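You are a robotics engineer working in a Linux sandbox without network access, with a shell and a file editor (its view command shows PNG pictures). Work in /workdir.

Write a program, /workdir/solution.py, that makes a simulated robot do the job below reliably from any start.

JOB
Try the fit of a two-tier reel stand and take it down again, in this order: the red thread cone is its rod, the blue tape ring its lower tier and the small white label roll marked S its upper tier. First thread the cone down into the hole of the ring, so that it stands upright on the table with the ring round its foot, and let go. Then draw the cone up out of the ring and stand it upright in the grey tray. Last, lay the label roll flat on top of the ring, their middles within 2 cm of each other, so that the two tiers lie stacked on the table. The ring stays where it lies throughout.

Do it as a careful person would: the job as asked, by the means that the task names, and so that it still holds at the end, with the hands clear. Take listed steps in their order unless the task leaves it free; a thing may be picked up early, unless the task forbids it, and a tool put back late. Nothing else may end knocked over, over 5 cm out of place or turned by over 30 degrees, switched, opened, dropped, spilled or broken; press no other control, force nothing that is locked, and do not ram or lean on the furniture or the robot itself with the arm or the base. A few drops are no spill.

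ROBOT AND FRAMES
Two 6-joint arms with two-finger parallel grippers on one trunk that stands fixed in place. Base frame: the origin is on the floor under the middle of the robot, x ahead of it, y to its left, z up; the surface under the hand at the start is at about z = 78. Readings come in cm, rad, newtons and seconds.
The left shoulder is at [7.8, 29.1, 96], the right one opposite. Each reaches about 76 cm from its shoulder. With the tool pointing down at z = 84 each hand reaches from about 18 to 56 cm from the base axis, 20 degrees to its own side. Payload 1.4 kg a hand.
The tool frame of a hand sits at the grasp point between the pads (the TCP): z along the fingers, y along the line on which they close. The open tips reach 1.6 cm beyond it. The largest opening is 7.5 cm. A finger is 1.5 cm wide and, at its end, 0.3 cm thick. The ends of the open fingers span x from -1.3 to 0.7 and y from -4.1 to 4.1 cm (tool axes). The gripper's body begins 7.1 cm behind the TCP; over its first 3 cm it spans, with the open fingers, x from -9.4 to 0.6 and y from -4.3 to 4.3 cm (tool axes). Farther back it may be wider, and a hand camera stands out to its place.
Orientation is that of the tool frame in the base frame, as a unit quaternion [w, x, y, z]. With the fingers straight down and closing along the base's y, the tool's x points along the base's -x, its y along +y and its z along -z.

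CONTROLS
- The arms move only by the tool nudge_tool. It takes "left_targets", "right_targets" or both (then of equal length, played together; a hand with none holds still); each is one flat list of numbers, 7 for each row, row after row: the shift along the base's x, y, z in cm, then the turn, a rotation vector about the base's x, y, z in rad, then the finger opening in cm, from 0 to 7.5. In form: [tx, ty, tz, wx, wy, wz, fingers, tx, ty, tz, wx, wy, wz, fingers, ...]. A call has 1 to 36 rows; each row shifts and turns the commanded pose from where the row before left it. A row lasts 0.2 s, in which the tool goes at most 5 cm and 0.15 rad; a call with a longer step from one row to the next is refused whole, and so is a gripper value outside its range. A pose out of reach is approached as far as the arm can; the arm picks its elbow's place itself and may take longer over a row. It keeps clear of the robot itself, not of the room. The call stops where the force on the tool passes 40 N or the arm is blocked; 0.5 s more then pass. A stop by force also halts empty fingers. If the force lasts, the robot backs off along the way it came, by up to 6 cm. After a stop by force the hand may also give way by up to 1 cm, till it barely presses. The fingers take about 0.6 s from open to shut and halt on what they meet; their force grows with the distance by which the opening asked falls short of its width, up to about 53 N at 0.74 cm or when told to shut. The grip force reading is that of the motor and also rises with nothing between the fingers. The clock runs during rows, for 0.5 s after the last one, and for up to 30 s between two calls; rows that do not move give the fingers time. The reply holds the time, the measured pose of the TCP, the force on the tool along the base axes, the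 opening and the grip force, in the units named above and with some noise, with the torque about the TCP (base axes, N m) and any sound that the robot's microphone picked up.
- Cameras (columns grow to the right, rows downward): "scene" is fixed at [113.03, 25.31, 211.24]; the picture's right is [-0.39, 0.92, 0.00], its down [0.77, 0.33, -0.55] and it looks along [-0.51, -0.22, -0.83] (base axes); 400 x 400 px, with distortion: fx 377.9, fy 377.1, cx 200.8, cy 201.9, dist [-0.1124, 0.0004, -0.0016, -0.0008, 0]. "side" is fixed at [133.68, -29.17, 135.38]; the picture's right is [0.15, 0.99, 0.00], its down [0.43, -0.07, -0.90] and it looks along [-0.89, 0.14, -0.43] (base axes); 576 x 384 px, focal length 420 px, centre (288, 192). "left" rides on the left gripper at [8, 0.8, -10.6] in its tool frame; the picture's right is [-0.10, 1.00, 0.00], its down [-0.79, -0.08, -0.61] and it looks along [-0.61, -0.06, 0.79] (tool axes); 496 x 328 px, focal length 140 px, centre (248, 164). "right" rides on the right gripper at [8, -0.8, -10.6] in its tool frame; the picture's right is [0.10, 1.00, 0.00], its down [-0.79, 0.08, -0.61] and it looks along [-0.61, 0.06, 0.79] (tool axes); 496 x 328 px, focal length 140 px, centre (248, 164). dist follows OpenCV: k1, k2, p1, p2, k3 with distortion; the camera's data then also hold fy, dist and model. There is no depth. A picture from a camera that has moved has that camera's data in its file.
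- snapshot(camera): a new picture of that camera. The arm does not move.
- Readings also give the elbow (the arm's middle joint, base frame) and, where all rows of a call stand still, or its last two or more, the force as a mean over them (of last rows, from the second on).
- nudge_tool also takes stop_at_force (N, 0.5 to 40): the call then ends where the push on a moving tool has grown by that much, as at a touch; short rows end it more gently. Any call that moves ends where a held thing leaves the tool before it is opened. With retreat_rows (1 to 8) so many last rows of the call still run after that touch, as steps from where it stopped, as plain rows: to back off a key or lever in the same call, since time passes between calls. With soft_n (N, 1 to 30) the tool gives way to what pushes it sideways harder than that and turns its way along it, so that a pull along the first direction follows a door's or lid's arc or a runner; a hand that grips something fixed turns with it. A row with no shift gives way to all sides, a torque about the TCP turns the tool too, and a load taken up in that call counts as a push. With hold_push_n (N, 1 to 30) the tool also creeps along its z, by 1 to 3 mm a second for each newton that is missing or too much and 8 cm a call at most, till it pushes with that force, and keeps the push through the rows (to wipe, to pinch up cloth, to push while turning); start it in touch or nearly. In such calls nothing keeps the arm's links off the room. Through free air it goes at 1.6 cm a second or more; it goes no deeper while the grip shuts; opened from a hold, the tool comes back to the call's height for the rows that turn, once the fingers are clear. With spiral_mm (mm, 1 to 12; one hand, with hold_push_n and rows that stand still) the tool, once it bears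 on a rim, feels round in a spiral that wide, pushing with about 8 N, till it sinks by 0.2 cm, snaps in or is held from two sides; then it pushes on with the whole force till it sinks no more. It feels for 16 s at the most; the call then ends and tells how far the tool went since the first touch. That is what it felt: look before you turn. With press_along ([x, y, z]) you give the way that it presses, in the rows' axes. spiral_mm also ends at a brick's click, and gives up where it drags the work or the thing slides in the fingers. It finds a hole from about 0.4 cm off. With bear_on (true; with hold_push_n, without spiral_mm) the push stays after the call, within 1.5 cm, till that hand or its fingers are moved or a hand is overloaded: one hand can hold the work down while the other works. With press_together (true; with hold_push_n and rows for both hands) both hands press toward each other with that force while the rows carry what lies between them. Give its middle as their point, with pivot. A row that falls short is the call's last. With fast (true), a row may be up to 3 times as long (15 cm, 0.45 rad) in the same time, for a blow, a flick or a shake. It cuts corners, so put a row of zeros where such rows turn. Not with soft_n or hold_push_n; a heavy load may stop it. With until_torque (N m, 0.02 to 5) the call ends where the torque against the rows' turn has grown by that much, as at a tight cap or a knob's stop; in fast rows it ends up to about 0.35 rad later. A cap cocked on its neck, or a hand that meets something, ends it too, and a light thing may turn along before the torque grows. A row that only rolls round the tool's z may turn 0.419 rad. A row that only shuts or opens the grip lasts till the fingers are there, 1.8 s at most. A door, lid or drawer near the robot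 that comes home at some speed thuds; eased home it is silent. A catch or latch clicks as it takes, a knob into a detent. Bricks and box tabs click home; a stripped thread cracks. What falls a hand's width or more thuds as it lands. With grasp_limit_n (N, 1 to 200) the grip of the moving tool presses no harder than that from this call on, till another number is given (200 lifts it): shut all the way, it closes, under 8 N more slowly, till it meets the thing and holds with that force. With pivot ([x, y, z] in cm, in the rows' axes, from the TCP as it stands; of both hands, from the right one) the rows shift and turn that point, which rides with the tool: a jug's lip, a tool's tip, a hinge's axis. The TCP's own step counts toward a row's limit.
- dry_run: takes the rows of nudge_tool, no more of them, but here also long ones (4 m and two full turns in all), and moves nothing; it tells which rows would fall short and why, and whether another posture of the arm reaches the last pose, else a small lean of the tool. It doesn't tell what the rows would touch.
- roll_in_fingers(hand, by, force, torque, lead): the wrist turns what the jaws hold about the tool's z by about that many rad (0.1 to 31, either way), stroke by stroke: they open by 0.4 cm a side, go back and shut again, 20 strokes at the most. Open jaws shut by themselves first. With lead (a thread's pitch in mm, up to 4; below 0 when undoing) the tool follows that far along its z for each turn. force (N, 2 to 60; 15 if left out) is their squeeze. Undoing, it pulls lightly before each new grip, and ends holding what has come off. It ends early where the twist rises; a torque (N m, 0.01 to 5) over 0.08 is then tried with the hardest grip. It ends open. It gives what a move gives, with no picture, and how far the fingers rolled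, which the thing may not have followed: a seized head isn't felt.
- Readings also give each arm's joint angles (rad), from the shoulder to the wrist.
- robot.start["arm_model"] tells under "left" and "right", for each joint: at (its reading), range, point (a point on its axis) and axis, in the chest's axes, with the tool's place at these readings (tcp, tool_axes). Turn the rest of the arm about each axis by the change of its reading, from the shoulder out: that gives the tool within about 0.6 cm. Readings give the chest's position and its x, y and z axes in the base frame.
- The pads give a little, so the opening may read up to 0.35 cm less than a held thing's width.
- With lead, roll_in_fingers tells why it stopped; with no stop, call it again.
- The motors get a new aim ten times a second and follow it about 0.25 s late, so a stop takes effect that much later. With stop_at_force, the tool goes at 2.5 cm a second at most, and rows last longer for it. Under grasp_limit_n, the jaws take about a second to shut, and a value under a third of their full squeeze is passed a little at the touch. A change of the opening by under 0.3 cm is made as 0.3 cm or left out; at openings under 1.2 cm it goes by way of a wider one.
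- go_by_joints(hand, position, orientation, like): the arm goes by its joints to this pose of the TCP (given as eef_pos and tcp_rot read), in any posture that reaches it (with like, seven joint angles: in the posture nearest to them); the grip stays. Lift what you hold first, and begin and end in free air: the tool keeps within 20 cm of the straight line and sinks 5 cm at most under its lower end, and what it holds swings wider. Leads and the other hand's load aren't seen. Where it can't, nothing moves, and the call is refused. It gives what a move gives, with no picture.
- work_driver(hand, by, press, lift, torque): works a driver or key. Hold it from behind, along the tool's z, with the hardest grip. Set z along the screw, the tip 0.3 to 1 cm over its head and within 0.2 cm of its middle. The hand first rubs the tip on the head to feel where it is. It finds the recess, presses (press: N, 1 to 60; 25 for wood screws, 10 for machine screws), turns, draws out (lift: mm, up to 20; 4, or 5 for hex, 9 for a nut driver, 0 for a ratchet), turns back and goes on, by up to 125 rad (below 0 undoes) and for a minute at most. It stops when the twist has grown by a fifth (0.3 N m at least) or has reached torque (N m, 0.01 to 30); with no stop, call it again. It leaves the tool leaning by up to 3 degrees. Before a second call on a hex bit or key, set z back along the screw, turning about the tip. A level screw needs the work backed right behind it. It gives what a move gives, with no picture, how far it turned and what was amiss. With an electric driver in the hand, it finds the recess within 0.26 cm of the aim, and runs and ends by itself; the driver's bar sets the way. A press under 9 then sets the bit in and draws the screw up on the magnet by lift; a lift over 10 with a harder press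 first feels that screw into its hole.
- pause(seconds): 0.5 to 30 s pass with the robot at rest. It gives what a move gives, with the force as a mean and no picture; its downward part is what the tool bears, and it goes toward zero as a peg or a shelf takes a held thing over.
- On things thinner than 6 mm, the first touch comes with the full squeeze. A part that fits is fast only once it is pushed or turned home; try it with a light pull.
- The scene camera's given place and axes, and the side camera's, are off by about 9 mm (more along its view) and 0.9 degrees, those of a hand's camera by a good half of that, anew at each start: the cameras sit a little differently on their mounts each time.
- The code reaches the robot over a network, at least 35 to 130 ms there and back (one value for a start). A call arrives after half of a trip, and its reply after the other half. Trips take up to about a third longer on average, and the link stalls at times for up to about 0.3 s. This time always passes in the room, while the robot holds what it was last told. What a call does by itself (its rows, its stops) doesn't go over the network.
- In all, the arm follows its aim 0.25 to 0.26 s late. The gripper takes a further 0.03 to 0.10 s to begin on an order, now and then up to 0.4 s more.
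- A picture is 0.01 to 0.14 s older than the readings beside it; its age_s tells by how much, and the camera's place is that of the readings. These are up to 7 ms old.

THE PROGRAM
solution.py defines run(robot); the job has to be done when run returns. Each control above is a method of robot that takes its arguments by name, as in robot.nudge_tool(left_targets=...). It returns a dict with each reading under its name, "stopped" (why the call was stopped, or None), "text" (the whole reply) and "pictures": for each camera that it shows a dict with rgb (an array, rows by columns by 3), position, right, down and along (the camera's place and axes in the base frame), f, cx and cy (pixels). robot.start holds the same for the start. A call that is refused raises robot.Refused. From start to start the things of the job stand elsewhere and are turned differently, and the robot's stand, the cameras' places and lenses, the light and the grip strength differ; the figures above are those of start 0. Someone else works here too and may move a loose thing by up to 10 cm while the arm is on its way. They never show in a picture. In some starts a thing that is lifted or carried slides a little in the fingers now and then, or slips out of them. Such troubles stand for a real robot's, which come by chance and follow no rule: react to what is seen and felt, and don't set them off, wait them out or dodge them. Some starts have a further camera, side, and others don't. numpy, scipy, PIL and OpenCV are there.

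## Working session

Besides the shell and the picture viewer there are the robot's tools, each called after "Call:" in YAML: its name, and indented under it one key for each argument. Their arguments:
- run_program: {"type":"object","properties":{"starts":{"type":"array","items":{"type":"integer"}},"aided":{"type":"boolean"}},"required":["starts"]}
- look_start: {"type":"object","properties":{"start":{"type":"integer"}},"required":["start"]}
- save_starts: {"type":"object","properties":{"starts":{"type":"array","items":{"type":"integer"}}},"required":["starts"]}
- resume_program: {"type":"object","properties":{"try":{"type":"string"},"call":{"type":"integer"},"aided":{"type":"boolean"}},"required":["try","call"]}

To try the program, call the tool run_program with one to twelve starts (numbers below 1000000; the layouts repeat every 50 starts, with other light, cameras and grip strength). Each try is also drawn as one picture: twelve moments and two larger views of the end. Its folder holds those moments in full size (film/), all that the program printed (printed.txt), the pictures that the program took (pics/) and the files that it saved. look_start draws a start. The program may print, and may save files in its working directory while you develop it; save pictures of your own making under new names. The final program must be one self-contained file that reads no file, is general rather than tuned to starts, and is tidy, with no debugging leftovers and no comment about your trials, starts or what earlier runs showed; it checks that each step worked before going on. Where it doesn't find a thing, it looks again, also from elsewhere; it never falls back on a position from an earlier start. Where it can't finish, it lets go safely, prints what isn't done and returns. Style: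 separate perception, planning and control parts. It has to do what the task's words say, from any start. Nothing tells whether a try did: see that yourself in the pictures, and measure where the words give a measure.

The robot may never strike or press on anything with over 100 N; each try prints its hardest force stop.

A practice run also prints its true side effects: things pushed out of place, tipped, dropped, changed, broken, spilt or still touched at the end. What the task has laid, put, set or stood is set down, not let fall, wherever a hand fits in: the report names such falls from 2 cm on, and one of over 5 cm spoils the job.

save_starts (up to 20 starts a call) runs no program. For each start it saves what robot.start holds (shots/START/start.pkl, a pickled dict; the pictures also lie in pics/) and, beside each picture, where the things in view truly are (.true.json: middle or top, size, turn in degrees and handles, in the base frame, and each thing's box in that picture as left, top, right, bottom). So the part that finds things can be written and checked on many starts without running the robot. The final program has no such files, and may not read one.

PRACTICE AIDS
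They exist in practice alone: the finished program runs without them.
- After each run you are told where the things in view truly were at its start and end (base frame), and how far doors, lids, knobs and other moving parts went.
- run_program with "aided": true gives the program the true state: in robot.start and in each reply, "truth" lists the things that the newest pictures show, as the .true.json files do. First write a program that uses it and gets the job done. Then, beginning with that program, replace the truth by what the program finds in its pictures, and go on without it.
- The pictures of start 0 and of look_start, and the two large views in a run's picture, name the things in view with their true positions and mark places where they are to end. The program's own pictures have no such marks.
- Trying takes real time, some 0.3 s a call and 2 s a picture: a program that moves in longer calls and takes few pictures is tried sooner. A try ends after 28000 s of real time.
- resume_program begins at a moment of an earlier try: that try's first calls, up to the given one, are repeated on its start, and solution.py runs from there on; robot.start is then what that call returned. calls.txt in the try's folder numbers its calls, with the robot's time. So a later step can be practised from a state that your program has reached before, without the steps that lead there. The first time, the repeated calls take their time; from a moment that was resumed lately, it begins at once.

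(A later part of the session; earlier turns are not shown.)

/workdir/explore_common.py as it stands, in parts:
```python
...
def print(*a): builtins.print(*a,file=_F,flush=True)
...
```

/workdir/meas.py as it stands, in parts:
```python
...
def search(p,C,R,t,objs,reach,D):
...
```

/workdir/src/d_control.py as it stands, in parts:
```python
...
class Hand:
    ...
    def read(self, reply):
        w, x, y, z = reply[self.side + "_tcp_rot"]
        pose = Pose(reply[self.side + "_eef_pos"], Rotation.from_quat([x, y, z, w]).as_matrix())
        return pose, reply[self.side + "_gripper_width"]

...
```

```bash
cd /workdir && cat > t12.py <<'E'
import sys,glob,re
for d in [x for a in sys.argv[1:] for x in sorted(glob.glob(f'runs/{a}'))]:
    L=open(d+'/out.txt').read().splitlines(); print(d); n=0; last=''
    for k,l in enumerate(L):
        l=re.sub(r' +',' ',l).replace('[ ','[')
        l=re.sub(r' err \[.*?\] \S+','',l).split('|')[0][:130]
        if l.startswith('LOOK'): last=l
        if l.startswith(('==','!!','TOPPLE','topple','touch')): print('  ',last); print(l); last=''
        if l.startswith(' send [0. 0. 0.]') and re.search(r' w [345]\.\d+ [1-9]\d?\.',l): print('  ',last); n=3; print('  GRIP',l.split('] w')[1][:12])
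        elif l.startswith('LOOK') and n>0: n-=1; print('     ',l); last=''
E
python3 t12.py '015_start[038]' 015_start15; python3 t12.py 015_start10 | head -50
```

```text
runs/015_start0
   LOOK 5 left tcp [24.66 24.78 98.28] cone [37.72 17.67 78. ] T[36.8, 19.2] z78.0 t0 
TOPPLE toward [0.77 0.64 0. ] outward [0.93 -0.36 0. ]
   LOOK 15 left tcp [28.03 21.82 97.61] cone* [38.96 18.12 83.12] ax[53.5 18.9] T[46.0, 21.0] z75.3 t97 
== stand up 0.0 8.8 0.0
   LOOK 32 left tcp [48.74 21.78 81.5 ] cone* [40.47 18.75 81.46] ax[53.1 20.8] T[46.0, 21.0] z75.3 t97
touch at 0.56
   
  GRIP  5.06 5.1 t 
      LOOK 36 left tcp [48.61 21.99 81.07] cone* [40.43 18.86 81.46] ax[53.2 20.4] T[46.0, 21.1] z75.3 t97
      LOOK 43 left tcp [37.03 17.56 86.62] cone* [36.28 17.74 77.97] ax[-1.1 1.6] T[36.4, 18.6] z77.9 t2
      LOOK 48 left tcp [25.75 21.42 97.99] cone [36.83 17.35 78. ] T[36.5, 18.8] z78.0 t0 
runs/015_start3
   LOOK 5 left tcp [28.59 19.16 97.86] cone [39.09 12.67 78. ] T[39.0, 13.6] z78.0 t0 
TOPPLE toward [0.97 0.26 0. ] outward [0.89 -0.46 0. ]
   LOOK 13 left tcp [29.64 17.75 98.27] cone [37.17 6.69 78. ] T[37.3, 7.7] z78.0 t0 
TOPPLE toward [0.97 0.26 0. ] outward [0.8 -0.6 0. ]
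   LOOK 23 left tcp [29.52 14.31 98.12] cone* [39.32 8.38 82.55] ax[53.8 18.2] T[46.0, 10.9] z76.2 t97 
== stand up 0.0 8.8 0.0
   LOOK 44 left tcp [48.19 11.54 80.67] cone* [40.13 8.56 81.75] ax[53.4 19.4] T[46.0, 10.9] z76.2 t97 
  GRIP  5.07 4.4 t 
      LOOK 46 left tcp [48.19 11.48 80.44] cone* [40.11 8.53 81.72] ax[53.4 19.5] T[45.9, 10.9] z76.2 t97 
      LOOK 53 left tcp [37.71 6.91 86.49] cone* [37.09 7.54 78.05] ax[-1.8 -0.1] T[37.1, 8.0] z78.0 t1
      LOOK 58 left tcp [27.92 13.9 98.15] cone [37.61 7.61 78. ] T[37.2, 8.1] z78.0 t0 
runs/015_start8
   LOOK 5 left tcp [42.46 10.63 98.27] cone [53.25 5.62 78. ] T[52.7, 6.1] z78.0 t0 
TOPPLE toward [-0.24 -0.97 0. ] outward [0.89 -0.46 0. ]
   LOOK 16 left tcp [41.22 9.2 98.39] cone* [49.87 3.37 82.32] ax[-13.9 -55.1] T[48.4, -2.5] z75.3 t97 
== stand up 0.28 8.8 0.0
   LOOK 35 left tcp [47.48 -5.23 81.22] cone* [49.99 3.09 81.91] ax[-14.5 -54.9] T[48.4, -2.5] z75.3 t97 
  GRIP  5.08 6.3 t 
      LOOK 37 left tcp [47.55 -5.33 81.11] cone* [49.75 3.19 81.85] ax[-13.1 -55.3] T[48.3, -2.4] z75.3 t97 
      LOOK 44 left tcp [51.09 6.92 87.33] cone* [48.25 7.74 78.57] ax[15.9 -3.6] T[49.8, 7.6] z77.6 t17
      LOOK 47 left tcp [48.82 7.29 86.54] cone* [48.01 7.54 77.67] ax[-0.3 1.3] T[48.1, 8.1] z78.0 t0
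runs/015_start15
   LOOK 5 left tcp [31.4 6.23 98.01] cone [40.5 -3.86 78. ] T[40.2, -1.8] z78.0 t0 
TOPPLE toward [-0.98 0.19 0. ] outward [0.71 -0.7 0. ]
   LOOK 13 left tcp [32.12 4.17 98.06] cone [43.28 -12.5 78. ] T[42.4, -10.1] z78.0 t0 
TOPPLE toward [-0.98 0.19 0. ] outward [0.66 -0.75 0. ]
   LOOK 21 left tcp [36. -4.28 98.17] cone [42.66 -12.01 78. ] T[42.4, -10.1] z78.0 t0 
TOPPLE toward [-0.98 0.19 0. ] outward [0.66 -0.75 0. ]
runs/015_start10
   LOOK 5 left tcp [33.76 7.42 97.86] cone [42.39 -2.97 78. ] T[41.9, -0.9] z78.0 t0 
TOPPLE toward [-0.29 0.96 0. ] outward [0.74 -0.67 0. ]
   LOOK 15 left tcp [33.13 7.64 98.01] cone* [41.99 1.3 82.31] ax[-9.6 56.1] T[41.0, 8.3] z75.9 t97 
== stand up 0.0 8.8 0.0
   LOOK 32 left tcp [40.2 10.59 80.41] cone* [41.43 1.88 81.25] ax[-7.2 56.7] T[41.0, 8.3] z75.9 t97
  GRIP  5.32 6.6 t 
      LOOK 34 left tcp [40.07 10.69 80.42] cone* [41.01 1.81 80.58] ax[-5.8 57. ] T[40.7, 8.3] z76.1 t97
      LOOK 41 left tcp [41.11 -1.41 85.64] ring [52.88 1.41 78. ] T[53.1, 2.9] z78.0 t0
      LOOK 46 left tcp [33.23 7.13 98.14] cone* [47.37 -8.38 81.29] ax[-39.4 41.4] T[44.4, -3.3] z76.4 t97 
   
== stand up 0.04 8.8 0.0
   LOOK 69 left tcp [41.92 -1.98 80.62] cone* [48.05 -8.38 81.25] ax[-40.2 40.7] T[44.4, -3.3] z76.4 t97 
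  GRIP  5.27 8.5 t 
      LOOK 71 left tcp [41.79 -1.87 80.32] cone* [48.19 -8.26 81.19] ax[-40.4 40.4] T[44.5, -3.2] z76.2 t97 
   
!! SETBACK the thread cone has slipped out of the fingers
      LOOK 80 left tcp [40.14 -0.72 98.28] cone* [50.95 -11.39 81.83] ax[-41.3 39.4] T[47.3, -6.5] z76.2 t97 
   
== stand up 0.24 8.8 0.0
      LOOK 83 left tcp [42.95 -3.64 91.16] cone* [51. -11.51 81.36] ax[-41.3 39.5] T[47.3, -6.5] z76.2 t97 
   LOOK 99 left tcp [44.84 -5.38 80.31] cone* [51.3 -11.31 81.43] ax[-41.5 39.2] T[47.3, -6.5] z76.2 t97 
  GRIP  5.27 4.8 t 
      LOOK 101 left tcp [44.93 -5.37 79.98] cone* [51.28 -11.37 81.41] ax[-41.5 39.1] T[47.3, -6.6] z76.3 t97 
      LOOK 108 left tcp [53.37 -13.25 85.89] 
      LOOK 113 left tcp [45.72 -4.97 98.36] cone* [61.72 -17.1 81.33] ax[-46. 34.] T[57.5, -13.0] z75.3 t97 
   
== stand up 0.7 8.8 0.0
   LOOK 132 left tcp [54.86 -12.16 80.6 ] cone* [61.9 -17.35 81.55] ax[-45.5 34.2] T[57.5, -13.0] z75.3 t97
  GRIP  5.18 4.9 t 
      LOOK 134 left tcp [54.9 -12.19 80.64] cone* [61.86 -17.39 81.54] ax[-45.5 34.2] T[57.4, -13.1] z75.3 t97
      LOOK 141 left tcp [58.02 -14.43 85.4 ] roll [58.43 -26.04 78. ] T[58.2, -24.8] z78.0 t0
      LOOK 146 left tcp [48.08 -6.15 98.21] cone* [60.98 -16.36 81.15] ax[-43.3 37.3] T[56.9, -11.9] z75.3 t97 
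   
== stand up 0.64 8.8 0.0
   LOOK 167 left tcp [54.32 -10.91 80.53] cone* [60.94 -16.83 81.51] ax[-42.8 37.6] T[56.9, -11.9] z75.3 t97
  GRIP  5.16 9.2 t 
      LOOK 169 left tcp [54.35 -11.01 80.49] cone* [60.92 -16.8 81.5 ] ax[-42.6 37.8] T[56.9, -12.0] z75.3 t97
      LOOK 176 left tcp [57.8 -14.27 84.58] roll [58.07 -25.81 78. ] T[58.2, -24.8] z78.0 t0
      LOOK 181 left tcp [48.32 -5.92 99.22] cone* [63.9 -19.91 81.13] ax[-43.1 37.5] T[60.1, -15.1] z75.3 t97 
   
== stand up 0.7 8.8 0.0
   LOOK 198 left tcp [56.19 -12.58 83.21] cone* [64.87 -19.88 81.71] ax[-42.9 37.4] T[60.1, -15.1] z75.3 t97
touch at 3.39
   
!! SETBACK the fingers do not get round the toppled cone
   LOOK 206 left tcp [54.71 -11.06 99.57] cone* [64.29 -19.44 81.55] ax[-43.5 37.3] T[60.1, -15.1] z75.3 t97
== stand up 0.7 8.8 0.0
   LOOK 225 left tcp [56.28 -12.84 82.08] cone* [65.01 -20.04 81.79] ax[-42.9 37.4] T[60.1, -15.1] z75.3 t97
touch at 2.14
```

```bash
cd /workdir && ls && wc -l src/*.py && cat build.sh probe.sh && cat src/a_head.py
```

```text
G.pkl
__pycache__
build.sh
c1.py
crop.py
crops.py
explore_common.py
frames.pkl
kin.py
lk.py
lst.py
m1.pkl
m1.py
m2.py
meas.py
mont.py
out.txt
ovc.py
pics
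probe.sh
prof.py
prof2.py
prof3.py
replay.py
runs
sh.py
shots
solution.py
src
src_011
start0
summ.py
t1.py
t10.py
t11.py
t12.py
t2.py
t5.py
t6.py
t7.py
t8.py
t9.py
v
  110 src/a_head.py
  593 src/b_percept.py
  148 src/c_plan.py
  374 src/d_control.py
   34 src/p_hole.py
   55 src/p_swing.py
   31 src/p_topple.py
   37 src/z_debug.py
 1382 total
#!/bin/bash
cd /workdir
if [ "$1" = final ]; then cat src/a_head.py src/b_percept.py src/c_plan.py src/d_control.py | grep -v '#DBG' > solution.py
else cat src/a_head.py src/b_percept.py src/c_plan.py src/d_control.py src/z_debug.py > solution.py; fi
python3 -m py_compile solution.py
#!/bin/bash
cd /workdir; cat src/a_head.py src/b_percept.py src/c_plan.py src/d_control.py $1 src/z_debug.py > solution.py; python3 -m py_compile solution.py
"""Try the fit of a two-tier reel stand and take it down again.

The left hand threads the cone into the ring, lets go, draws it out and stands it in the tray.
The right hand takes the label roll by its wall, one finger in the core, and lays it on the ring.
Lengths are in cm, angles in rad, places in the base frame. A thing's origin is the middle of its foot.
"""
import copy
from contextlib import suppress
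from dataclasses import dataclass
from typing import Callable

import cv2
import numpy as np
from scipy.ndimage import gaussian_filter1d, map_coordinates
from scipy.spatial.transform import Rotation

TABLE_Z = 78.0
WORK_AREA = np.array([[20.0, -62.0], [80.0, 62.0]])
UP = np.array([0.0, 0.0, 1.0])

CONE_PROFILE = ((3.25, 0.95), (3.38, 1.25), (2.22, 10.1), (1.28, 10.52))  # (radius, height) of the red thread
CONE_RADIUS, CONE_FOOT_RADIUS, CONE_HEIGHT = 3.4, 3.1, 11.8
RING_RADIUS, RING_BLUE_RADIUS, RING_HOLE_RADIUS, RING_HEIGHT = 5.62, 4.11, 3.8, 2.45
ROLL_RADIUS, ROLL_HOLE_RADIUS, ROLL_HEIGHT = 4.52, 1.22, 5.8
TRAY_HALF, TRAY_HEIGHT, TRAY_FLOOR = np.array([10.0, 7.0]), 4.0, 0.4

FULL_OPENING = 7.5
FINGER_TIP = 1.6    # tool z of the finger's end
FINGER_FACE = 0.65  # tool x of its straight face, the one toward the hand camera
FINGER_SECTIONS = np.array([  # tool z, thickness, tool x of the sloped face
    [1.45, 0.28, -0.42], [1.0, 0.36, -0.83], [0.5, 0.46, -1.34], [0.0, 0.55, -1.74], [-1.0, 0.73, -2.35],
    [-2.0, 1.09, -2.93], [-3.0, 1.54, -3.32], [-4.0, 1.98, -3.8], [-5.0, 2.35, -4.3]])


class Failure(Exception):
    """A step that cannot be finished."""


class Setback(Exception):
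    """Something went otherwise than planned, and the step is worth another try."""


# ---------------------------------------------------------------------------------------------- geometry

def turn(vector):
    return Rotation.from_rotvec(vector).as_matrix()


def turn_vector(matrix):
    return Rotation.from_matrix(matrix).as_rotvec()


def norm(vector):
    return float(np.linalg.norm(vector))


def unit(vector):
    return vector / np.maximum(np.linalg.norm(vector, axis=-1, keepdims=True), 1e-12)


def level(vector):
    """The horizontal part of a vector."""
    return vector * [1.0, 1.0, 0.0]


def at_height(place, z):
    return np.array([place[0], place[1], z])


def turn_between(a, b):
    """Rotation vector of the shortest turn that takes direction a to direction b."""
    axis = np.cross(a, b)
    return unit(axis) * np.arctan2(norm(axis), a @ b)


def circle(radius, z, count):
    angles = np.arange(count) * 2 * np.pi / count
    return np.stack([radius * np.cos(angles), radius * np.sin(angles), np.full(count, float(z))], 1)


class Pose:
    def __init__(self, position, axes=None):
        self.position = np.array(position, float)
        self.axes = np.eye(3) if axes is None else np.array(axes, float)

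    def __matmul__(self, other):
        return Pose(self.apply(other.position), self.axes @ other.axes)

    def apply(self, points):
        return np.asarray(points) @ self.axes.T + self.position

    def inverse(self):
        return Pose(-self.position @ self.axes, self.axes.T)

    def shifted(self, shift):
        return Pose(self.position + shift, self.axes)

    @property
    def axis(self):
        return self.axes[:, 2]

    @property
    def lean(self):
        return norm(turn_between(UP, self.axis))


def upright(pose, z):
    return Pose(at_height(pose.position, z), turn(turn_between(pose.axis, UP)) @ pose.axes)
```

```bash
cd /workdir && cat src/b_percept.py
```

```text
# -------------------------------------------------------------------------------------------- perception

RED, BLUE, BRIGHT, COOL, GREY = range(5)          # colour layers in which edges are sought
LEAST_EDGE = np.array([6.0, 6.0, 8.0, 4.0, 4.0])  # grey levels per pixel, for each layer
CLOSE_RANGE = 30.0                                # from a hand camera, within which a fit is exact
FARTHEST_MOVE = 22.0                              # from where a thing was last seen
LEANING = 0.12                                    # rad, beyond which a thing does not stand on its foot


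def camera_pose(picture):
    axes = np.stack([picture["right"], picture["down"], picture["along"]], 1)
    return Pose(picture["position"], Rotation.from_matrix(axes).as_matrix())


class View:
    """A picture with its camera, and a mask of what the robot or a nearer thing hides in it."""

    def __init__(self, picture):
        self.rgb = np.asarray(picture["rgb"], np.float32)
        self.camera = camera_pose(picture)
        self.focal = np.array([picture["f"], picture.get("fy", picture["f"])])
        self.centre = np.array([picture["cx"], picture["cy"]])
        self.distortion = np.array(picture.get("dist", np.zeros(5)), float)
        self.size = np.array(self.rgb.shape[1::-1])
        self.hidden = np.zeros(self.rgb.shape[:2], np.uint8)
        red, green, blue = np.moveaxis(self.rgb, 2, 0)
        cool = 110 * np.log((blue + 10) / (red + 10))
        self.layers = np.stack([0.85 * red - 1.2 * green, blue - (red + green) / 2, (red + green + blue) / 3,
                                cool, -np.abs(cool + 9)])
        self.smooth = cv2.GaussianBlur(self.rgb, (0, 0), 0.8) + 3.0

    def project(self, points):
        local = (points - self.camera.position) @ self.camera.axes
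        depth = np.maximum(local[..., 2], 0.5)
        x, y = local[..., 0] / depth, local[..., 1] / depth
        if self.distortion.any():
            k1, k2, p1, p2, k3 = self.distortion[:5]
            r2 = np.minimum(x * x + y * y, 1.5)
            gain = 1 + r2 * (k1 + r2 * (k2 + r2 * k3))
            x, y = (x * gain + 2 * p1 * x * y + p2 * (r2 + 2 * x * x),
                    y * gain + 2 * p2 * x * y + p1 * (r2 + 2 * y * y))
        return np.stack([x, y], -1) * self.focal + self.centre

    def point_at(self, pixel, z):
        """Where the ray through a pixel meets a level plane, or None."""
        flat = (np.asarray(pixel, float) - self.centre) / self.focal
        flat = cv2.undistortPoints(flat.reshape(1, 1, 2), np.eye(3), self.distortion).ravel()
        ray = self.camera.axes @ [flat[0], flat[1], 1.0]
        depth = (z - self.camera.position[2]) / min(ray[2], -1e-9)
        return self.camera.position + depth * ray if 0 < depth < 400 else None

    def is_close(self, pose):
        return norm(pose.position - self.camera.position) < CLOSE_RANGE

    def lookup(self, image, pixels):
        index = np.clip(np.rint(pixels), 0, self.size - 1).astype(int)
        return image[index[..., 1], index[..., 0]]

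    def shows(self, pixels):
        inside = np.all((pixels > 2) & (pixels < self.size - 3), -1)
        return inside & (self.lookup(self.hidden, pixels) == 0)

    def behind(self, parts):
        """This view, without what the convex hulls of these point sets cover."""
        mask = np.zeros_like(self.hidden)
        for points in parts:
            if np.min((points - self.camera.position) @ self.camera.axis) > 0.5:
                pixels = np.clip(np.rint(self.project(points)), -5000, 5000).astype(np.int32)
                cv2.fillConvexPoly(mask, cv2.convexHull(pixels), 1)
        view = copy.copy(self)
        view.hidden = self.hidden | cv2.dilate(mask, np.ones((5, 5), np.uint8))
        return view


# An outline is an array of edge samples in a thing's own frame, as seen from an eye. Each row holds the point,
# the edge's direction, a direction toward the side on which the layer is higher, and that layer.

def edge_rows(points, along, higher, layer):
    rows = np.empty((len(points), 10))
    rows[:, :3], rows[:, 3:6], rows[:, 6:9], rows[:, 9] = points, along, higher, layer
    return rows


def line_edge(start, end, higher, layer, spacing=0.4):
    start, end = np.asarray(start, float), np.asarray(end, float)
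    count = max(1, round(norm(end - start) / spacing))
    share = (np.arange(count)[:, None] + 0.5) / count
    return edge_rows(start + share * (end - start), unit(end - start), higher, layer)


def rim_edge(radius, z, layer, higher_inside=True, count=64):
    outward = circle(1.0, 0.0, count)
    return edge_rows(circle(radius, z, count), np.cross(UP, outward), -outward if higher_inside else outward, layer)


def faces_eye(lower, upper, eye, count=64):
    """Which parts of the band between two (radius, height) points of a round thing face the eye."""
    return ((upper[1] - lower[1]) * (circle(1.0, 0.0, count) @ eye - lower[0])
            + (lower[0] - upper[0]) * (eye[2] - lower[1])) > 0


def round_silhouette(profile, eye, layer):
    """Silhouette of a convex round thing: a list of its rims, from the foot up, and then of its flanks."""
    closed = [(0.0, profile[0][1]), *profile, (0.0, profile[-1][1])]
    facing = [faces_eye(a, b, eye) for a, b in zip(closed, closed[1:])]
    edges = [rim_edge(*point, layer)[facing[i] != facing[i + 1]] for i, point in enumerate(profile)]
    for (r0, z0), (r1, z1) in zip(profile, profile[1:]):
        cosine = (r0 + (r1 - r0) / (z1 - z0) * (eye[2] - z0)) / max(norm(eye[:2]), 1e-6)
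        if abs(cosine) < 0.98:
            for angle in np.arctan2(eye[1], eye[0]) + np.array([-1, 1]) * np.arccos(cosine):
                outward = np.array([np.cos(angle), np.sin(angle), 0.0])
                edges.append(line_edge(r0 * outward + z0 * UP, r1 * outward + z1 * UP, -outward, layer))
    return edges


def cone_outline(eye):
    """The border of the red thread, which the white neck breaks at the top and the white foot hides from below."""
    toward_eye = unit(level(eye))
    edges = round_silhouette(CONE_PROFILE, eye, RED)
    if eye[2] < CONE_PROFILE[0][1]:
        foot = rim_edge(*CONE_PROFILE[0], RED)
        foot[:, 6:9] = UP
        edges[:2] = [foot[foot[:, :3] @ toward_eye > 1.5]]
    rows = np.vstack(edges)
    is_by_neck = (np.abs(rows[:, :3] @ np.cross(UP, toward_eye)) < 1.6) & (rows[:, 2] > CONE_PROFILE[2][1] - 0.01)
    collar = rim_edge(*CONE_PROFILE[3], RED, higher_inside=False, count=24)
    collar[:, 6:9] -= 0.5 * UP
    is_shown = faces_eye(*CONE_PROFILE[2:], eye, 24) & (collar[:, :3] @ toward_eye > 0.6)
    return np.vstack([rows[~is_by_neck], collar[is_shown]])


def ring_outline(eye):
    profile = ((RING_RADIUS, 0.0), (RING_RADIUS, RING_HEIGHT))
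    near_rim = rim_edge(*profile[1], BRIGHT)[faces_eye(*profile, eye)]
    core = rim_edge(RING_BLUE_RADIUS, RING_HEIGHT, BLUE, higher_inside=False)
    return np.vstack([*round_silhouette(profile, eye, BLUE), near_rim, core])


def roll_outline(eye):
    """The white top with its hole; seen from low down, the grey printed wall instead of the top's far rim."""
    profile = ((ROLL_RADIUS, 0.0), (ROLL_RADIUS, ROLL_HEIGHT))
    elevation = np.arctan2(eye[2] - ROLL_HEIGHT, norm(eye[:2]))
    rim = rim_edge(*profile[1], BRIGHT)
    hole = rim_edge(ROLL_HOLE_RADIUS, ROLL_HEIGHT, BRIGHT, higher_inside=False, count=20)
    if elevation > 0.45:
        return np.vstack([rim, hole])
    foot, _, *flanks = round_silhouette(profile, eye, GREY)
    rim[:, 6:9] = UP
    return np.vstack([rim[faces_eye(*profile, eye)], foot, *flanks] + [hole] * int(elevation > 0.15))


def tray_sides():
    """Start, end and outward direction of each side of the tray's foot."""
    corners = np.array([[1, 1, 0], [-1, 1, 0], [-1, -1, 0], [1, -1, 0]]) * np.append(TRAY_HALF, 0.0)
    return [(a, b, unit(np.cross(b - a, UP))) for a, b in zip(corners, np.roll(corners, -1, 0))]


def tray_outline(eye):
    """The foot of the near walls and, counting for less, the rim of the far ones."""
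    edges = []
    for start, end, outward in tray_sides():
        height, spacing = (0.0, 0.45) if (eye - start) @ outward > 0 else (TRAY_HEIGHT, 0.9)
        edges.append(line_edge(start + height * UP, end + height * UP, -outward, COOL, spacing)[1:-1])
    return np.vstack(edges)


def finger_lines(opening, side):
    """The outer and the inner silhouette line of one finger, in the tool frame."""
    z, thickness, slope_x = FINGER_SECTIONS.T
    outer = np.stack([np.full_like(z, FINGER_FACE), side * (opening / 2 + thickness), z], 1)
    inner = np.stack([slope_x, np.full_like(z, side * opening / 2), z], 1)
    return outer, inner


def gripper_outline(opening):
    edges = []
    for side in (-1, 1):
        outer, inner = finger_lines(opening, side)
        for line, away in ((outer, side), (inner[:7], -side)):
            edges += [line_edge(a, b, [0, away, 0], BRIGHT, spacing=0.25) for a, b in zip(line, line[1:])]
        tip = [FINGER_FACE, side * (opening / 2 + 0.1), FINGER_TIP]
        edges.append(edge_rows([tip] * 3, [0, 1, 0], [0, 0, 1], BRIGHT))
    return np.vstack(edges)


def gripper_parts(opening):
    """Point sets whose hulls cover the fingers and the gripper's body, in the tool frame."""
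    parts = [np.array([[x, y, z] for x in (FINGER_FACE, -9.4) for y in (-6.0, 6.0) for z in (-6.5, -13.0)])]
    for side in (-1, 1):
        outer, inner = finger_lines(opening, side)
        tip = [FINGER_FACE, side * opening / 2, FINGER_TIP]
        root = [[FINGER_FACE, side * (opening / 2 + y), -7.0] for y in (0.0, 3.2)]
        parts += [np.vstack([tip, outer[:5], inner[:5]]), np.vstack([outer[4:], inner[4:], root])]
    return parts


@dataclass
class Fit:
    pose: Pose
    covariance: np.ndarray  # of the shift (base axes) and the turn (own axes)
    support: float          # share of the outline's samples in view that lie on an edge
    seen: float             # share of the outline that is in view

    @property
    def merit(self):
        return self.support * self.seen ** 0.3


def seek_edges(view, rows, pose, reach):
    """For each outline sample in view: the nearest strong edge across it, its normal, and whether there is one."""
    points = pose.apply(rows[:, :3])
    pixels = view.project(points)
    along = unit(view.project(points + 0.01 * rows[:, 3:6] @ pose.axes.T) - pixels)
    higher = view.project(points + 0.01 * rows[:, 6:9] @ pose.axes.T) - pixels
    normal = along[:, ::-1] * [-1, 1]
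    normal *= np.where(np.sum(normal * higher, 1) < 0, -1, 1)[:, None]
    step, margin = 0.25, 8
    offsets = np.arange(-reach / step - margin, reach / step + margin + 1) * step
    probes = (pixels[:, None, None] + offsets[:, None, None] * normal[:, None, None]
              + np.array([-0.7, 0.0, 0.7])[:, None] * along[:, None, None])
    layer = np.broadcast_to(rows[:, 9, None, None], probes.shape[:-1])
    profile = map_coordinates(view.layers, [layer, probes[..., 1], probes[..., 0]], order=1, mode="nearest")
    slope = gaussian_filter1d(profile.mean(2), 2.5, axis=1, order=1, mode="nearest") / step
    is_peak = (slope >= np.roll(slope, 1, 1)) & (slope > np.roll(slope, -1, 1)) & (np.abs(offsets) <= reach)
    best = np.argmax(is_peak * slope / (1 + (offsets / reach) ** 2), 1).clip(1, len(offsets) - 2)
    index = np.arange(len(rows))
    before, peak, after = (slope[index, best + k] for k in (-1, 0, 1))
    offset = offsets[best] + step * 0.5 * np.clip((before - after) / (before - 2 * peak + after - 1e-9), -1, 1)
    edges = pixels + offset[:, None] * normal
    found = is_peak[index, best] & (peak > LEAST_EDGE[rows[:, 9].astype(int)]) & view.shows(edges)
    return edges, normal, found


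def fit_outline(view, outline, guess, spread, reaches=(6, 4, 2, 2)):
    """Shift and turn a thing till its outline lies on the picture's edges; spread is how far it may be off."""
    spread = np.maximum(np.array(spread, float), 1e-5)
    change, pose = np.zeros(6), guess
    for reach in reaches:
        rows = outline(pose.inverse().apply(view.camera.position))
        in_view = view.shows(view.project(pose.apply(rows[:, :3])))
        if in_view.sum() < 12:
            return None
        edges, normal, found = seek_edges(view, rows[in_view], pose, reach)
        local, edges, normal = rows[in_view][found, :3], edges[found], normal[found]
        for _ in range(5):
            points = pose.apply(local)
            pixels = view.project(points)
            miss = np.sum((pixels - edges) * normal, 1)
            pull = np.stack([np.sum((view.project(points + 0.01 * e) - pixels) * normal, 1) / 0.01
                             for e in np.eye(3)], 1)
            jacobian = np.hstack([pull, np.cross(local, pull @ pose.axes)])
            weight = 1 / (1 + (miss / (0.25 * reach)) ** 2) / (0.5 * reach) ** 2
            covariance = np.linalg.inv(jacobian.T @ (jacobian * weight[:, None]) + np.diag(spread ** -2))
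            change -= covariance @ (jacobian.T @ (weight * miss) + change / spread ** 2)
            pose = Pose(guess.position + change[:3], guess.axes @ turn(change[3:]))
    return Fit(pose, covariance, np.sum(np.abs(miss) < 0.9) / in_view.sum(), in_view.mean())


def in_work_area(place):
    return bool(np.all((place[:2] > WORK_AREA[0]) & (place[:2] < WORK_AREA[1])))


def colour_patches(view, channel, ratio, height, width):
    """Places on the table of the patches in which one colour channel prevails and that are of a likely size."""
    others = np.delete(view.smooth, channel, 2).max(2)
    mask = (view.smooth[..., channel] > ratio * others + 6) & (view.hidden == 0)
    mask = cv2.morphologyEx(mask.astype(np.uint8), cv2.MORPH_CLOSE, np.ones((3, 3), np.uint8))
    count, labels, stats, _ = cv2.connectedComponentsWithStats(mask)
    places = []
    for label in sorted(range(1, count), key=lambda i: -stats[i, cv2.CC_STAT_AREA])[:10]:
        hull = cv2.moments(cv2.convexHull(cv2.findNonZero((labels == label).astype(np.uint8))))
        if hull["m00"] < 30:
            continue
        place = view.point_at([hull["m10"] / hull["m00"], hull["m01"] / hull["m00"]], TABLE_Z + height)
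        if place is not None and in_work_area(place):
            depth = (place - view.camera.position) @ view.camera.axis
            if 0.3 < np.sqrt(hull["m00"]) * depth / view.focal[0] / width < 2.2:
                places.append(at_height(place, TABLE_Z))
    return places[:4]


def table_grid(spacing):
    x, y = (np.arange(low, high, spacing) for low, high in WORK_AREA.T)
    return np.stack(np.meshgrid(x, y, [TABLE_Z], indexing="ij"), -1).reshape(-1, 3)


def best_places(places, scores, least, count=3):
    """Indices of the best scores, each a few cm from the better ones."""
    scores, chosen = scores.copy(), []
    while len(chosen) < count and len(scores) and scores.max() > least:
        chosen.append(int(np.argmax(scores)))
        scores[np.linalg.norm(places - places[chosen[-1]], axis=1) < 4.0] = -np.inf
    return chosen


def leaning_poses(point, height, lean, count):
    """Poses that lean in each direction, with the point at this height on their axis."""
    return [Pose(point - height * axes[:, 2], axes) for axes in map(turn, circle(lean, 0.0, count))]


def cone_guesses(view):
    """Upright at each red patch, then leaning or lying there."""
    for lean, middle_z, count in ((0.0, 5.3, 1), (0.4, 5.8, 6), (1.7, 3.2, 12)):
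        for place in colour_patches(view, 0, 1.9, middle_z, 7.5):
            yield from leaning_poses(place + middle_z * UP, 5.3, lean, count)


def ring_guesses(view):
    return [Pose(place) for place in colour_patches(view, 2, 1.3, 1.3, 10.0)]


def disc_places(view, z):
    """Places at this height where a bright disc with a dark middle stands out from its surroundings."""
    places = level(table_grid(0.5)) + z * UP
    places = places[view.shows(view.project(places))]
    brightness = np.log(view.smooth.mean(2))
    hole, face, around = (view.lookup(brightness, view.project(places[:, None] + circle(r, 0.0, n)))
                          for r, n in ((0.0, 1), (2.7, 12), (5.8, 12)))
    dimmest = np.sort(face, 1)[:, 1]
    scores = np.minimum(dimmest - hole[:, 0], 2 * (dimmest - np.median(around, 1)))
    return places[best_places(places, scores, 0.2)]


def roll_guesses(view):
    """Upright on the table, then on top of the ring, then leaning on it."""
    for lean, rise, count in ((0.0, 0.0, 1), (0.0, RING_HEIGHT, 1), (0.4, 1.3, 6)):
        for place in disc_places(view, TABLE_Z + rise + ROLL_HEIGHT):
            yield from leaning_poses(place, ROLL_HEIGHT, lean, count)


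def tray_guesses(view):
    """Places and turns at which a cool grey box stands out from the warmer table all round."""
    red, green, blue = np.log(np.moveaxis(view.smooth, 2, 0))
    coolness, brightness = blue - red, green
    greyish = (np.abs(coolness) < 0.45) & (np.abs(green - red) < 0.35)
    places = table_grid(1.5)
    places = places[view.shows(view.project(places))]
    scores = []
    yaws = np.arange(18) * np.pi / 18
    for yaw in yaws:
        axes, contrast, valid = turn(yaw * UP), [], []
        for start, end, outward in tray_sides():
            line = (start + np.linspace(0.12, 0.88, 5)[:, None] * (end - start)) @ axes.T
            outward = axes @ outward
            far = (view.camera.position - places - line[0]) @ outward < 0
            line = places[:, None] + line + (TRAY_HEIGHT * far)[:, None, None] * UP
            inner, outer = view.project(line - 1.3 * outward), view.project(line + 1.3 * outward)
            step = view.lookup(coolness, inner) - view.lookup(coolness, outer)
            lighter = view.lookup(brightness, inner) > view.lookup(brightness, outer) - 0.4
            contrast.append(np.clip(step / 0.3, -1, 1) * view.lookup(greyish, inner) * lighter)
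            valid.append(view.shows(inner) & view.shows(outer))
        contrast, valid = np.hstack(contrast), np.hstack(valid)
        scores.append(np.sum(contrast * valid, 1) / np.maximum(valid.sum(1), 14))
    scores = np.array(scores)
    return [Pose(places[i], turn(yaws[np.argmax(scores[:, i])] * UP))
            for i in best_places(places, scores.max(0), 0.4)]


def round_hull(profile):
    return [np.vstack([circle(radius, z, 24) for radius, z in profile])]


def ring_walls():
    rims = np.stack([circle(r, z, 16) for r in (RING_HOLE_RADIUS, RING_RADIUS) for z in (0.0, RING_HEIGHT)], 1)
    return list(np.concatenate([rims, np.roll(rims, 1, 0)], 1))


def tray_walls():
    return [np.array([a, b, a + TRAY_HEIGHT * UP, b + TRAY_HEIGHT * UP]) for a, b, _ in tray_sides()]


@dataclass(frozen=True, eq=False)
class Thing:
    name: str
    radius: float
    height: float
    parts: list           # point sets whose hulls make it up
    outline: Callable
    guesses: Callable
    least_support: float  # see Fit
    least_seen: float = 0.25
    is_round: bool = True


CONE = Thing("thread cone", CONE_RADIUS, CONE_HEIGHT,
             round_hull(((CONE_FOOT_RADIUS, 0.0), *CONE_PROFILE, (1.3, CONE_HEIGHT))), cone_outline, cone_guesses, 0.65)
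RING = Thing("tape ring", RING_RADIUS, RING_HEIGHT, ring_walls(), ring_outline, ring_guesses, 0.6)
ROLL = Thing("label roll", ROLL_RADIUS, ROLL_HEIGHT, round_hull(((ROLL_RADIUS, 0.0), (ROLL_RADIUS, ROLL_HEIGHT))),
             roll_outline, roll_guesses, 0.6)
TRAY = Thing("tray", norm(TRAY_HALF), TRAY_HEIGHT, tray_walls(), tray_outline, tray_guesses, 0.55, 0.8, False)
THINGS = (CONE, ROLL, RING, TRAY)


def fit_thing(view, thing, guess, rise=0.0, lean=0.0, reaches=(6, 4, 2, 2)):
    """Fit a thing near a guess; it may also be higher or lower by about rise, and lean by about lean."""
    if guess.lean > LEANING:
        rise, lean, reaches = rise + 1.0, lean + 0.2, (8, *reaches)
    spread = [3.0, 3.0, rise] + ([lean, lean, 0.0] if thing.is_round else [0.0, 0.0, 0.2])
    fit = fit_outline(view, thing.outline, guess, spread, reaches)
    return fit if fit and fit.support >= thing.least_support and fit.seen >= thing.least_seen else None


def find_thing(view, thing, guess=None, rise=0.0, lean=0.0):
    """Fit a thing where it is expected, or else where it may have been moved to. None if it is not in view."""
    fits = [guess and fit_thing(view, thing, guess, rise, lean)]
    if fits[0] and fits[0].support > 0.85:
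        return fits[0]
    for place in thing.guesses(view):
        if not guess or norm(place.position - guess.position) < FARTHEST_MOVE:
            fits.append(fit_thing(view, thing, place, rise, lean))
            if fits[-1] and fits[-1].merit > 0.9:
                break
    return max(filter(None, fits), key=lambda fit: fit.merit, default=None)


def rough_pose(picture, thing):
    """About where a fixed camera shows a thing, or None."""
    fit = find_thing(View(picture), thing, None, rise=1.0, lean=0.02)
    trace("survey", thing.name, fit and fit.pose.position, fit and fit.support)  #DBG
    return fit and upright(fit.pose, TABLE_Z)


def fit_held(view, thing, guess, tool):
    """Fit a held thing. It lies as before unless the picture shows that it has slid down or swung."""
    pivot = guess.inverse().apply(tool.position)

    def outline(eye):
        rows = thing.outline(eye + pivot)
        rows[:, :3] -= pivot
        return rows

    def fit_from(slide, swing, give, reaches):
        start = Pose(tool.position - slide * guess.axis, turn(swing * tool.axes[:, 1]) @ guess.axes)
        fit = fit_outline(view, outline, start, give * np.array([0.3, 0.3, 0.4, 0.06, 0.06, 0.0]), reaches)
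        if fit and fit.support >= thing.least_support and fit.seen >= thing.least_seen:
            fit.pose = fit.pose @ Pose(-pivot)
            return fit
        return None

    kept = fit_from(0.0, 0.0, 0.08, (3, 2))
    free = fit_from(0.0, 0.0, 1.0, (8, 5, 3, 2, 2))
    if free and free.support > 0.9 and free.seen > 0.55:
        return free
    if kept and kept.support > max(0.7, free.support - 0.15 if free else 0.0):
        return kept
    fits = [kept] + [fit_from(slide, swing, 1.0, (8, 5, 3, 2, 2))
                     for slide in (0.0, 1.0, 2.0, 3.2) for swing in (0.0, -0.2, 0.2, -0.4, 0.4)]
    return max(filter(None, fits), key=lambda fit: fit.merit, default=None)


class HandEye:
    """How one hand and its camera truly lie, given what the motors read.

    The camera's mount is measured on the fingers. The tool's turn and height errors are tracked by a Kalman
    filter, from things that are known to stand upright on the table.
    """

    def __init__(self, picture, reading):
        self.given_mount = reading.inverse() @ camera_pose(picture)
        self.mount = self.given_mount
        self.is_calibrated = False
        self.error = np.zeros(4)  # turn about the tool's axes, height
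        self.covariance = np.diag([0.06, 0.06, 0.06, 1.0]) ** 2

    def true_pose(self, reading):
        return Pose(reading.position + self.error[3] * UP, reading.axes @ turn(self.error[:3]))

    def reading_for(self, pose):
        return Pose(pose.position - self.error[3] * UP, pose.axes @ turn(-self.error[:3]))

    def reading_of(self, picture):
        return camera_pose(picture) @ self.given_mount.inverse()

    def camera(self, reading):
        return self.true_pose(reading) @ self.mount

    def calibrate(self, picture, opening):
        view = View(picture)
        view.camera = self.given_mount
        rows = gripper_outline(opening)
        fit = fit_outline(view, lambda _eye: rows, Pose(np.zeros(3)), [0.5] * 3 + [0.006] * 3, (16, 10, 6, 3, 2, 2))
        if fit and fit.support > 0.8:
            self.mount, self.is_calibrated = fit.pose.inverse() @ self.given_mount, True
        trace("mount", fit.pose.position, np.degrees(turn_vector(fit.pose.axes)), fit.support)  #DBG

    def drift(self, distance, angle):
        """The errors change as the arm moves."""
        turned, risen = 0.001 + 0.0003 * distance + 0.02 * angle, 0.05 + 0.015 * distance + 0.6 * angle
        self.covariance += np.diag([turned, turned, turned, risen]) ** 2

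    def doubt(self):
        """How much higher or lower, and how far aslant, an upright thing may seem."""
        lean = np.sqrt(np.max(np.diag(self.covariance)[:3]))
        return 0.8 + np.sqrt(self.covariance[3, 3]) + 15 * lean, 0.05 + lean

    def level_by(self, thing, fit, floor, reading, is_close):
        """Whether a thing can be standing upright at this height. If so, and if it is close, learn from it."""
        tool = self.true_pose(reading)
        arm = fit.pose.position - tool.position
        miss = np.array([fit.pose.position[2] - floor, *turn_between(UP, fit.pose.axis)[:2]])
        effect = np.column_stack([np.vstack([np.cross(arm, UP) @ tool.axes, tool.axes[:2]]), [1, 0, 0]])
        slack = 0.02 if thing is CONE else 0.008
        noise = fit.covariance[2:5, 2:5] + np.diag([7 * slack + 0.006 * norm(arm), slack, slack]) ** 2
        surprise = miss @ np.linalg.solve(effect @ self.covariance @ effect.T + noise, miss)
        trace("   level", miss * [1, 57.3, 57.3], "sd", np.sqrt(np.diag(noise)) * [1, 57.3, 57.3], "chi", surprise)  #DBG
        if not is_close:
            return surprise < 25 or thing is RING
        if surprise > 16:
            if thing is not RING or fit.support < 0.9:
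                return False
            self.covariance += np.diag([0.03, 0.03, 0.03, 0.5]) ** 2  # nothing lifts the ring, so the error is here
        gain = self.covariance @ effect.T @ np.linalg.inv(effect @ self.covariance @ effect.T + noise)
        self.error -= gain @ miss
        self.covariance -= gain @ effect @ self.covariance
        return True


class Table:
    """Where the things were last seen."""

    def __init__(self):
        self.poses = {}

    def survey(self, pictures, thing):
        """Note about where the fixed cameras show a thing. If none does, its place is unknown."""
        self.poses.pop(thing, None)
        pose = next(filter(None, (rough_pose(picture, thing) for picture in pictures)), None)
        if pose:
            self.poses[thing] = pose

    def locate_tray(self, pictures):
        """Place the tray by how the fixed cameras show it to lie from the ring, which a hand has seen from close."""
        before, ring, sightings = self.poses[TRAY], self.poses[RING], []
        for picture in pictures:
            tray, mark = rough_pose(picture, TRAY), rough_pose(picture, RING)
            if tray and mark and norm(ring.position - mark.position) < 5.0:
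                sightings.append(tray.shifted(ring.position - mark.position))
        self.poses[TRAY] = min(sightings, key=lambda pose: norm(pose.position - before.position), default=before)
        trace("tray at", self.poses[TRAY].position, len(sightings))  #DBG

    def floor_under(self, thing, place):
        """The height at which a thing would stand at this place."""
        ring, tray = self.poses.get(RING), self.poses.get(TRAY)
        if thing is ROLL and ring and norm(level(place - ring.position)) < 4.0:
            return TABLE_Z + RING_HEIGHT
        if thing in (CONE, ROLL) and tray and np.all(np.abs(tray.inverse().apply(place)[:2]) < TRAY_HALF - 1.5):
            return TABLE_Z + TRAY_FLOOR
        return TABLE_Z

    def clear_view(self, view, thing):
        """The view without what other things may hide of this one."""
        if thing not in self.poses:
            return view
        place = self.poses[thing].position
        toward_eye = unit(level(view.camera.position - place))
        parts = [pose.apply(part) for other, pose in self.poses.items() if other is not thing for part in other.parts]
        return view.behind([part for part in parts if np.max((part - place) @ toward_eye) > 0.5
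                            and np.max(part[:, 2]) > place[2] + 0.5 * (thing is ROLL) * ROLL_HEIGHT])

    def observe(self, view, eye, reading, wanted, held):
        """Update the things from a hand camera's view, seeking the wanted ones all over the table.

        Returns a dict of the things seen, which tells for each whether it stands upright on its floor.
        """
        standing, in_camera = {}, {}
        for thing in THINGS:
            guess = self.poses.get(thing)
            clear = self.clear_view(view, thing)
            rise, lean = eye.doubt()
            if thing is held:
                fit = fit_held(clear, thing, guess, eye.true_pose(reading))
            elif thing in wanted:
                fit = find_thing(clear, thing, guess, rise, lean)
            elif guess and thing.is_round and view.is_close(guess):
                fit = fit_thing(clear, thing, guess, rise, lean)
                fit = fit if fit and fit.support > 0.8 and fit.seen > 0.5 else None
            else:
                continue
            if not fit:
                continue
            trace("  saw", thing.name, fit.pose.position, "lean %.1f sup %.2f seen %.2f" % (np.degrees(fit.pose.lean), fit.support, fit.seen))  #DBG
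            self.poses[thing], in_camera[thing] = fit.pose, view.camera.inverse() @ fit.pose
            floor = self.floor_under(thing, fit.pose.position)
            standing[thing] = thing is TRAY or (
                thing is not held and eye.level_by(thing, fit, floor, reading, view.is_close(fit.pose)))
            view.camera = eye.camera(reading)
        for thing, pose in in_camera.items():
            self.poses[thing] = pose = view.camera @ pose
            if standing[thing]:
                pose = upright(pose, self.floor_under(thing, pose.position))
                fit = fit_thing(self.clear_view(view, thing), thing, pose, reaches=(3, 2))
                self.poses[thing] = fit.pose if fit else pose
        return standing
```

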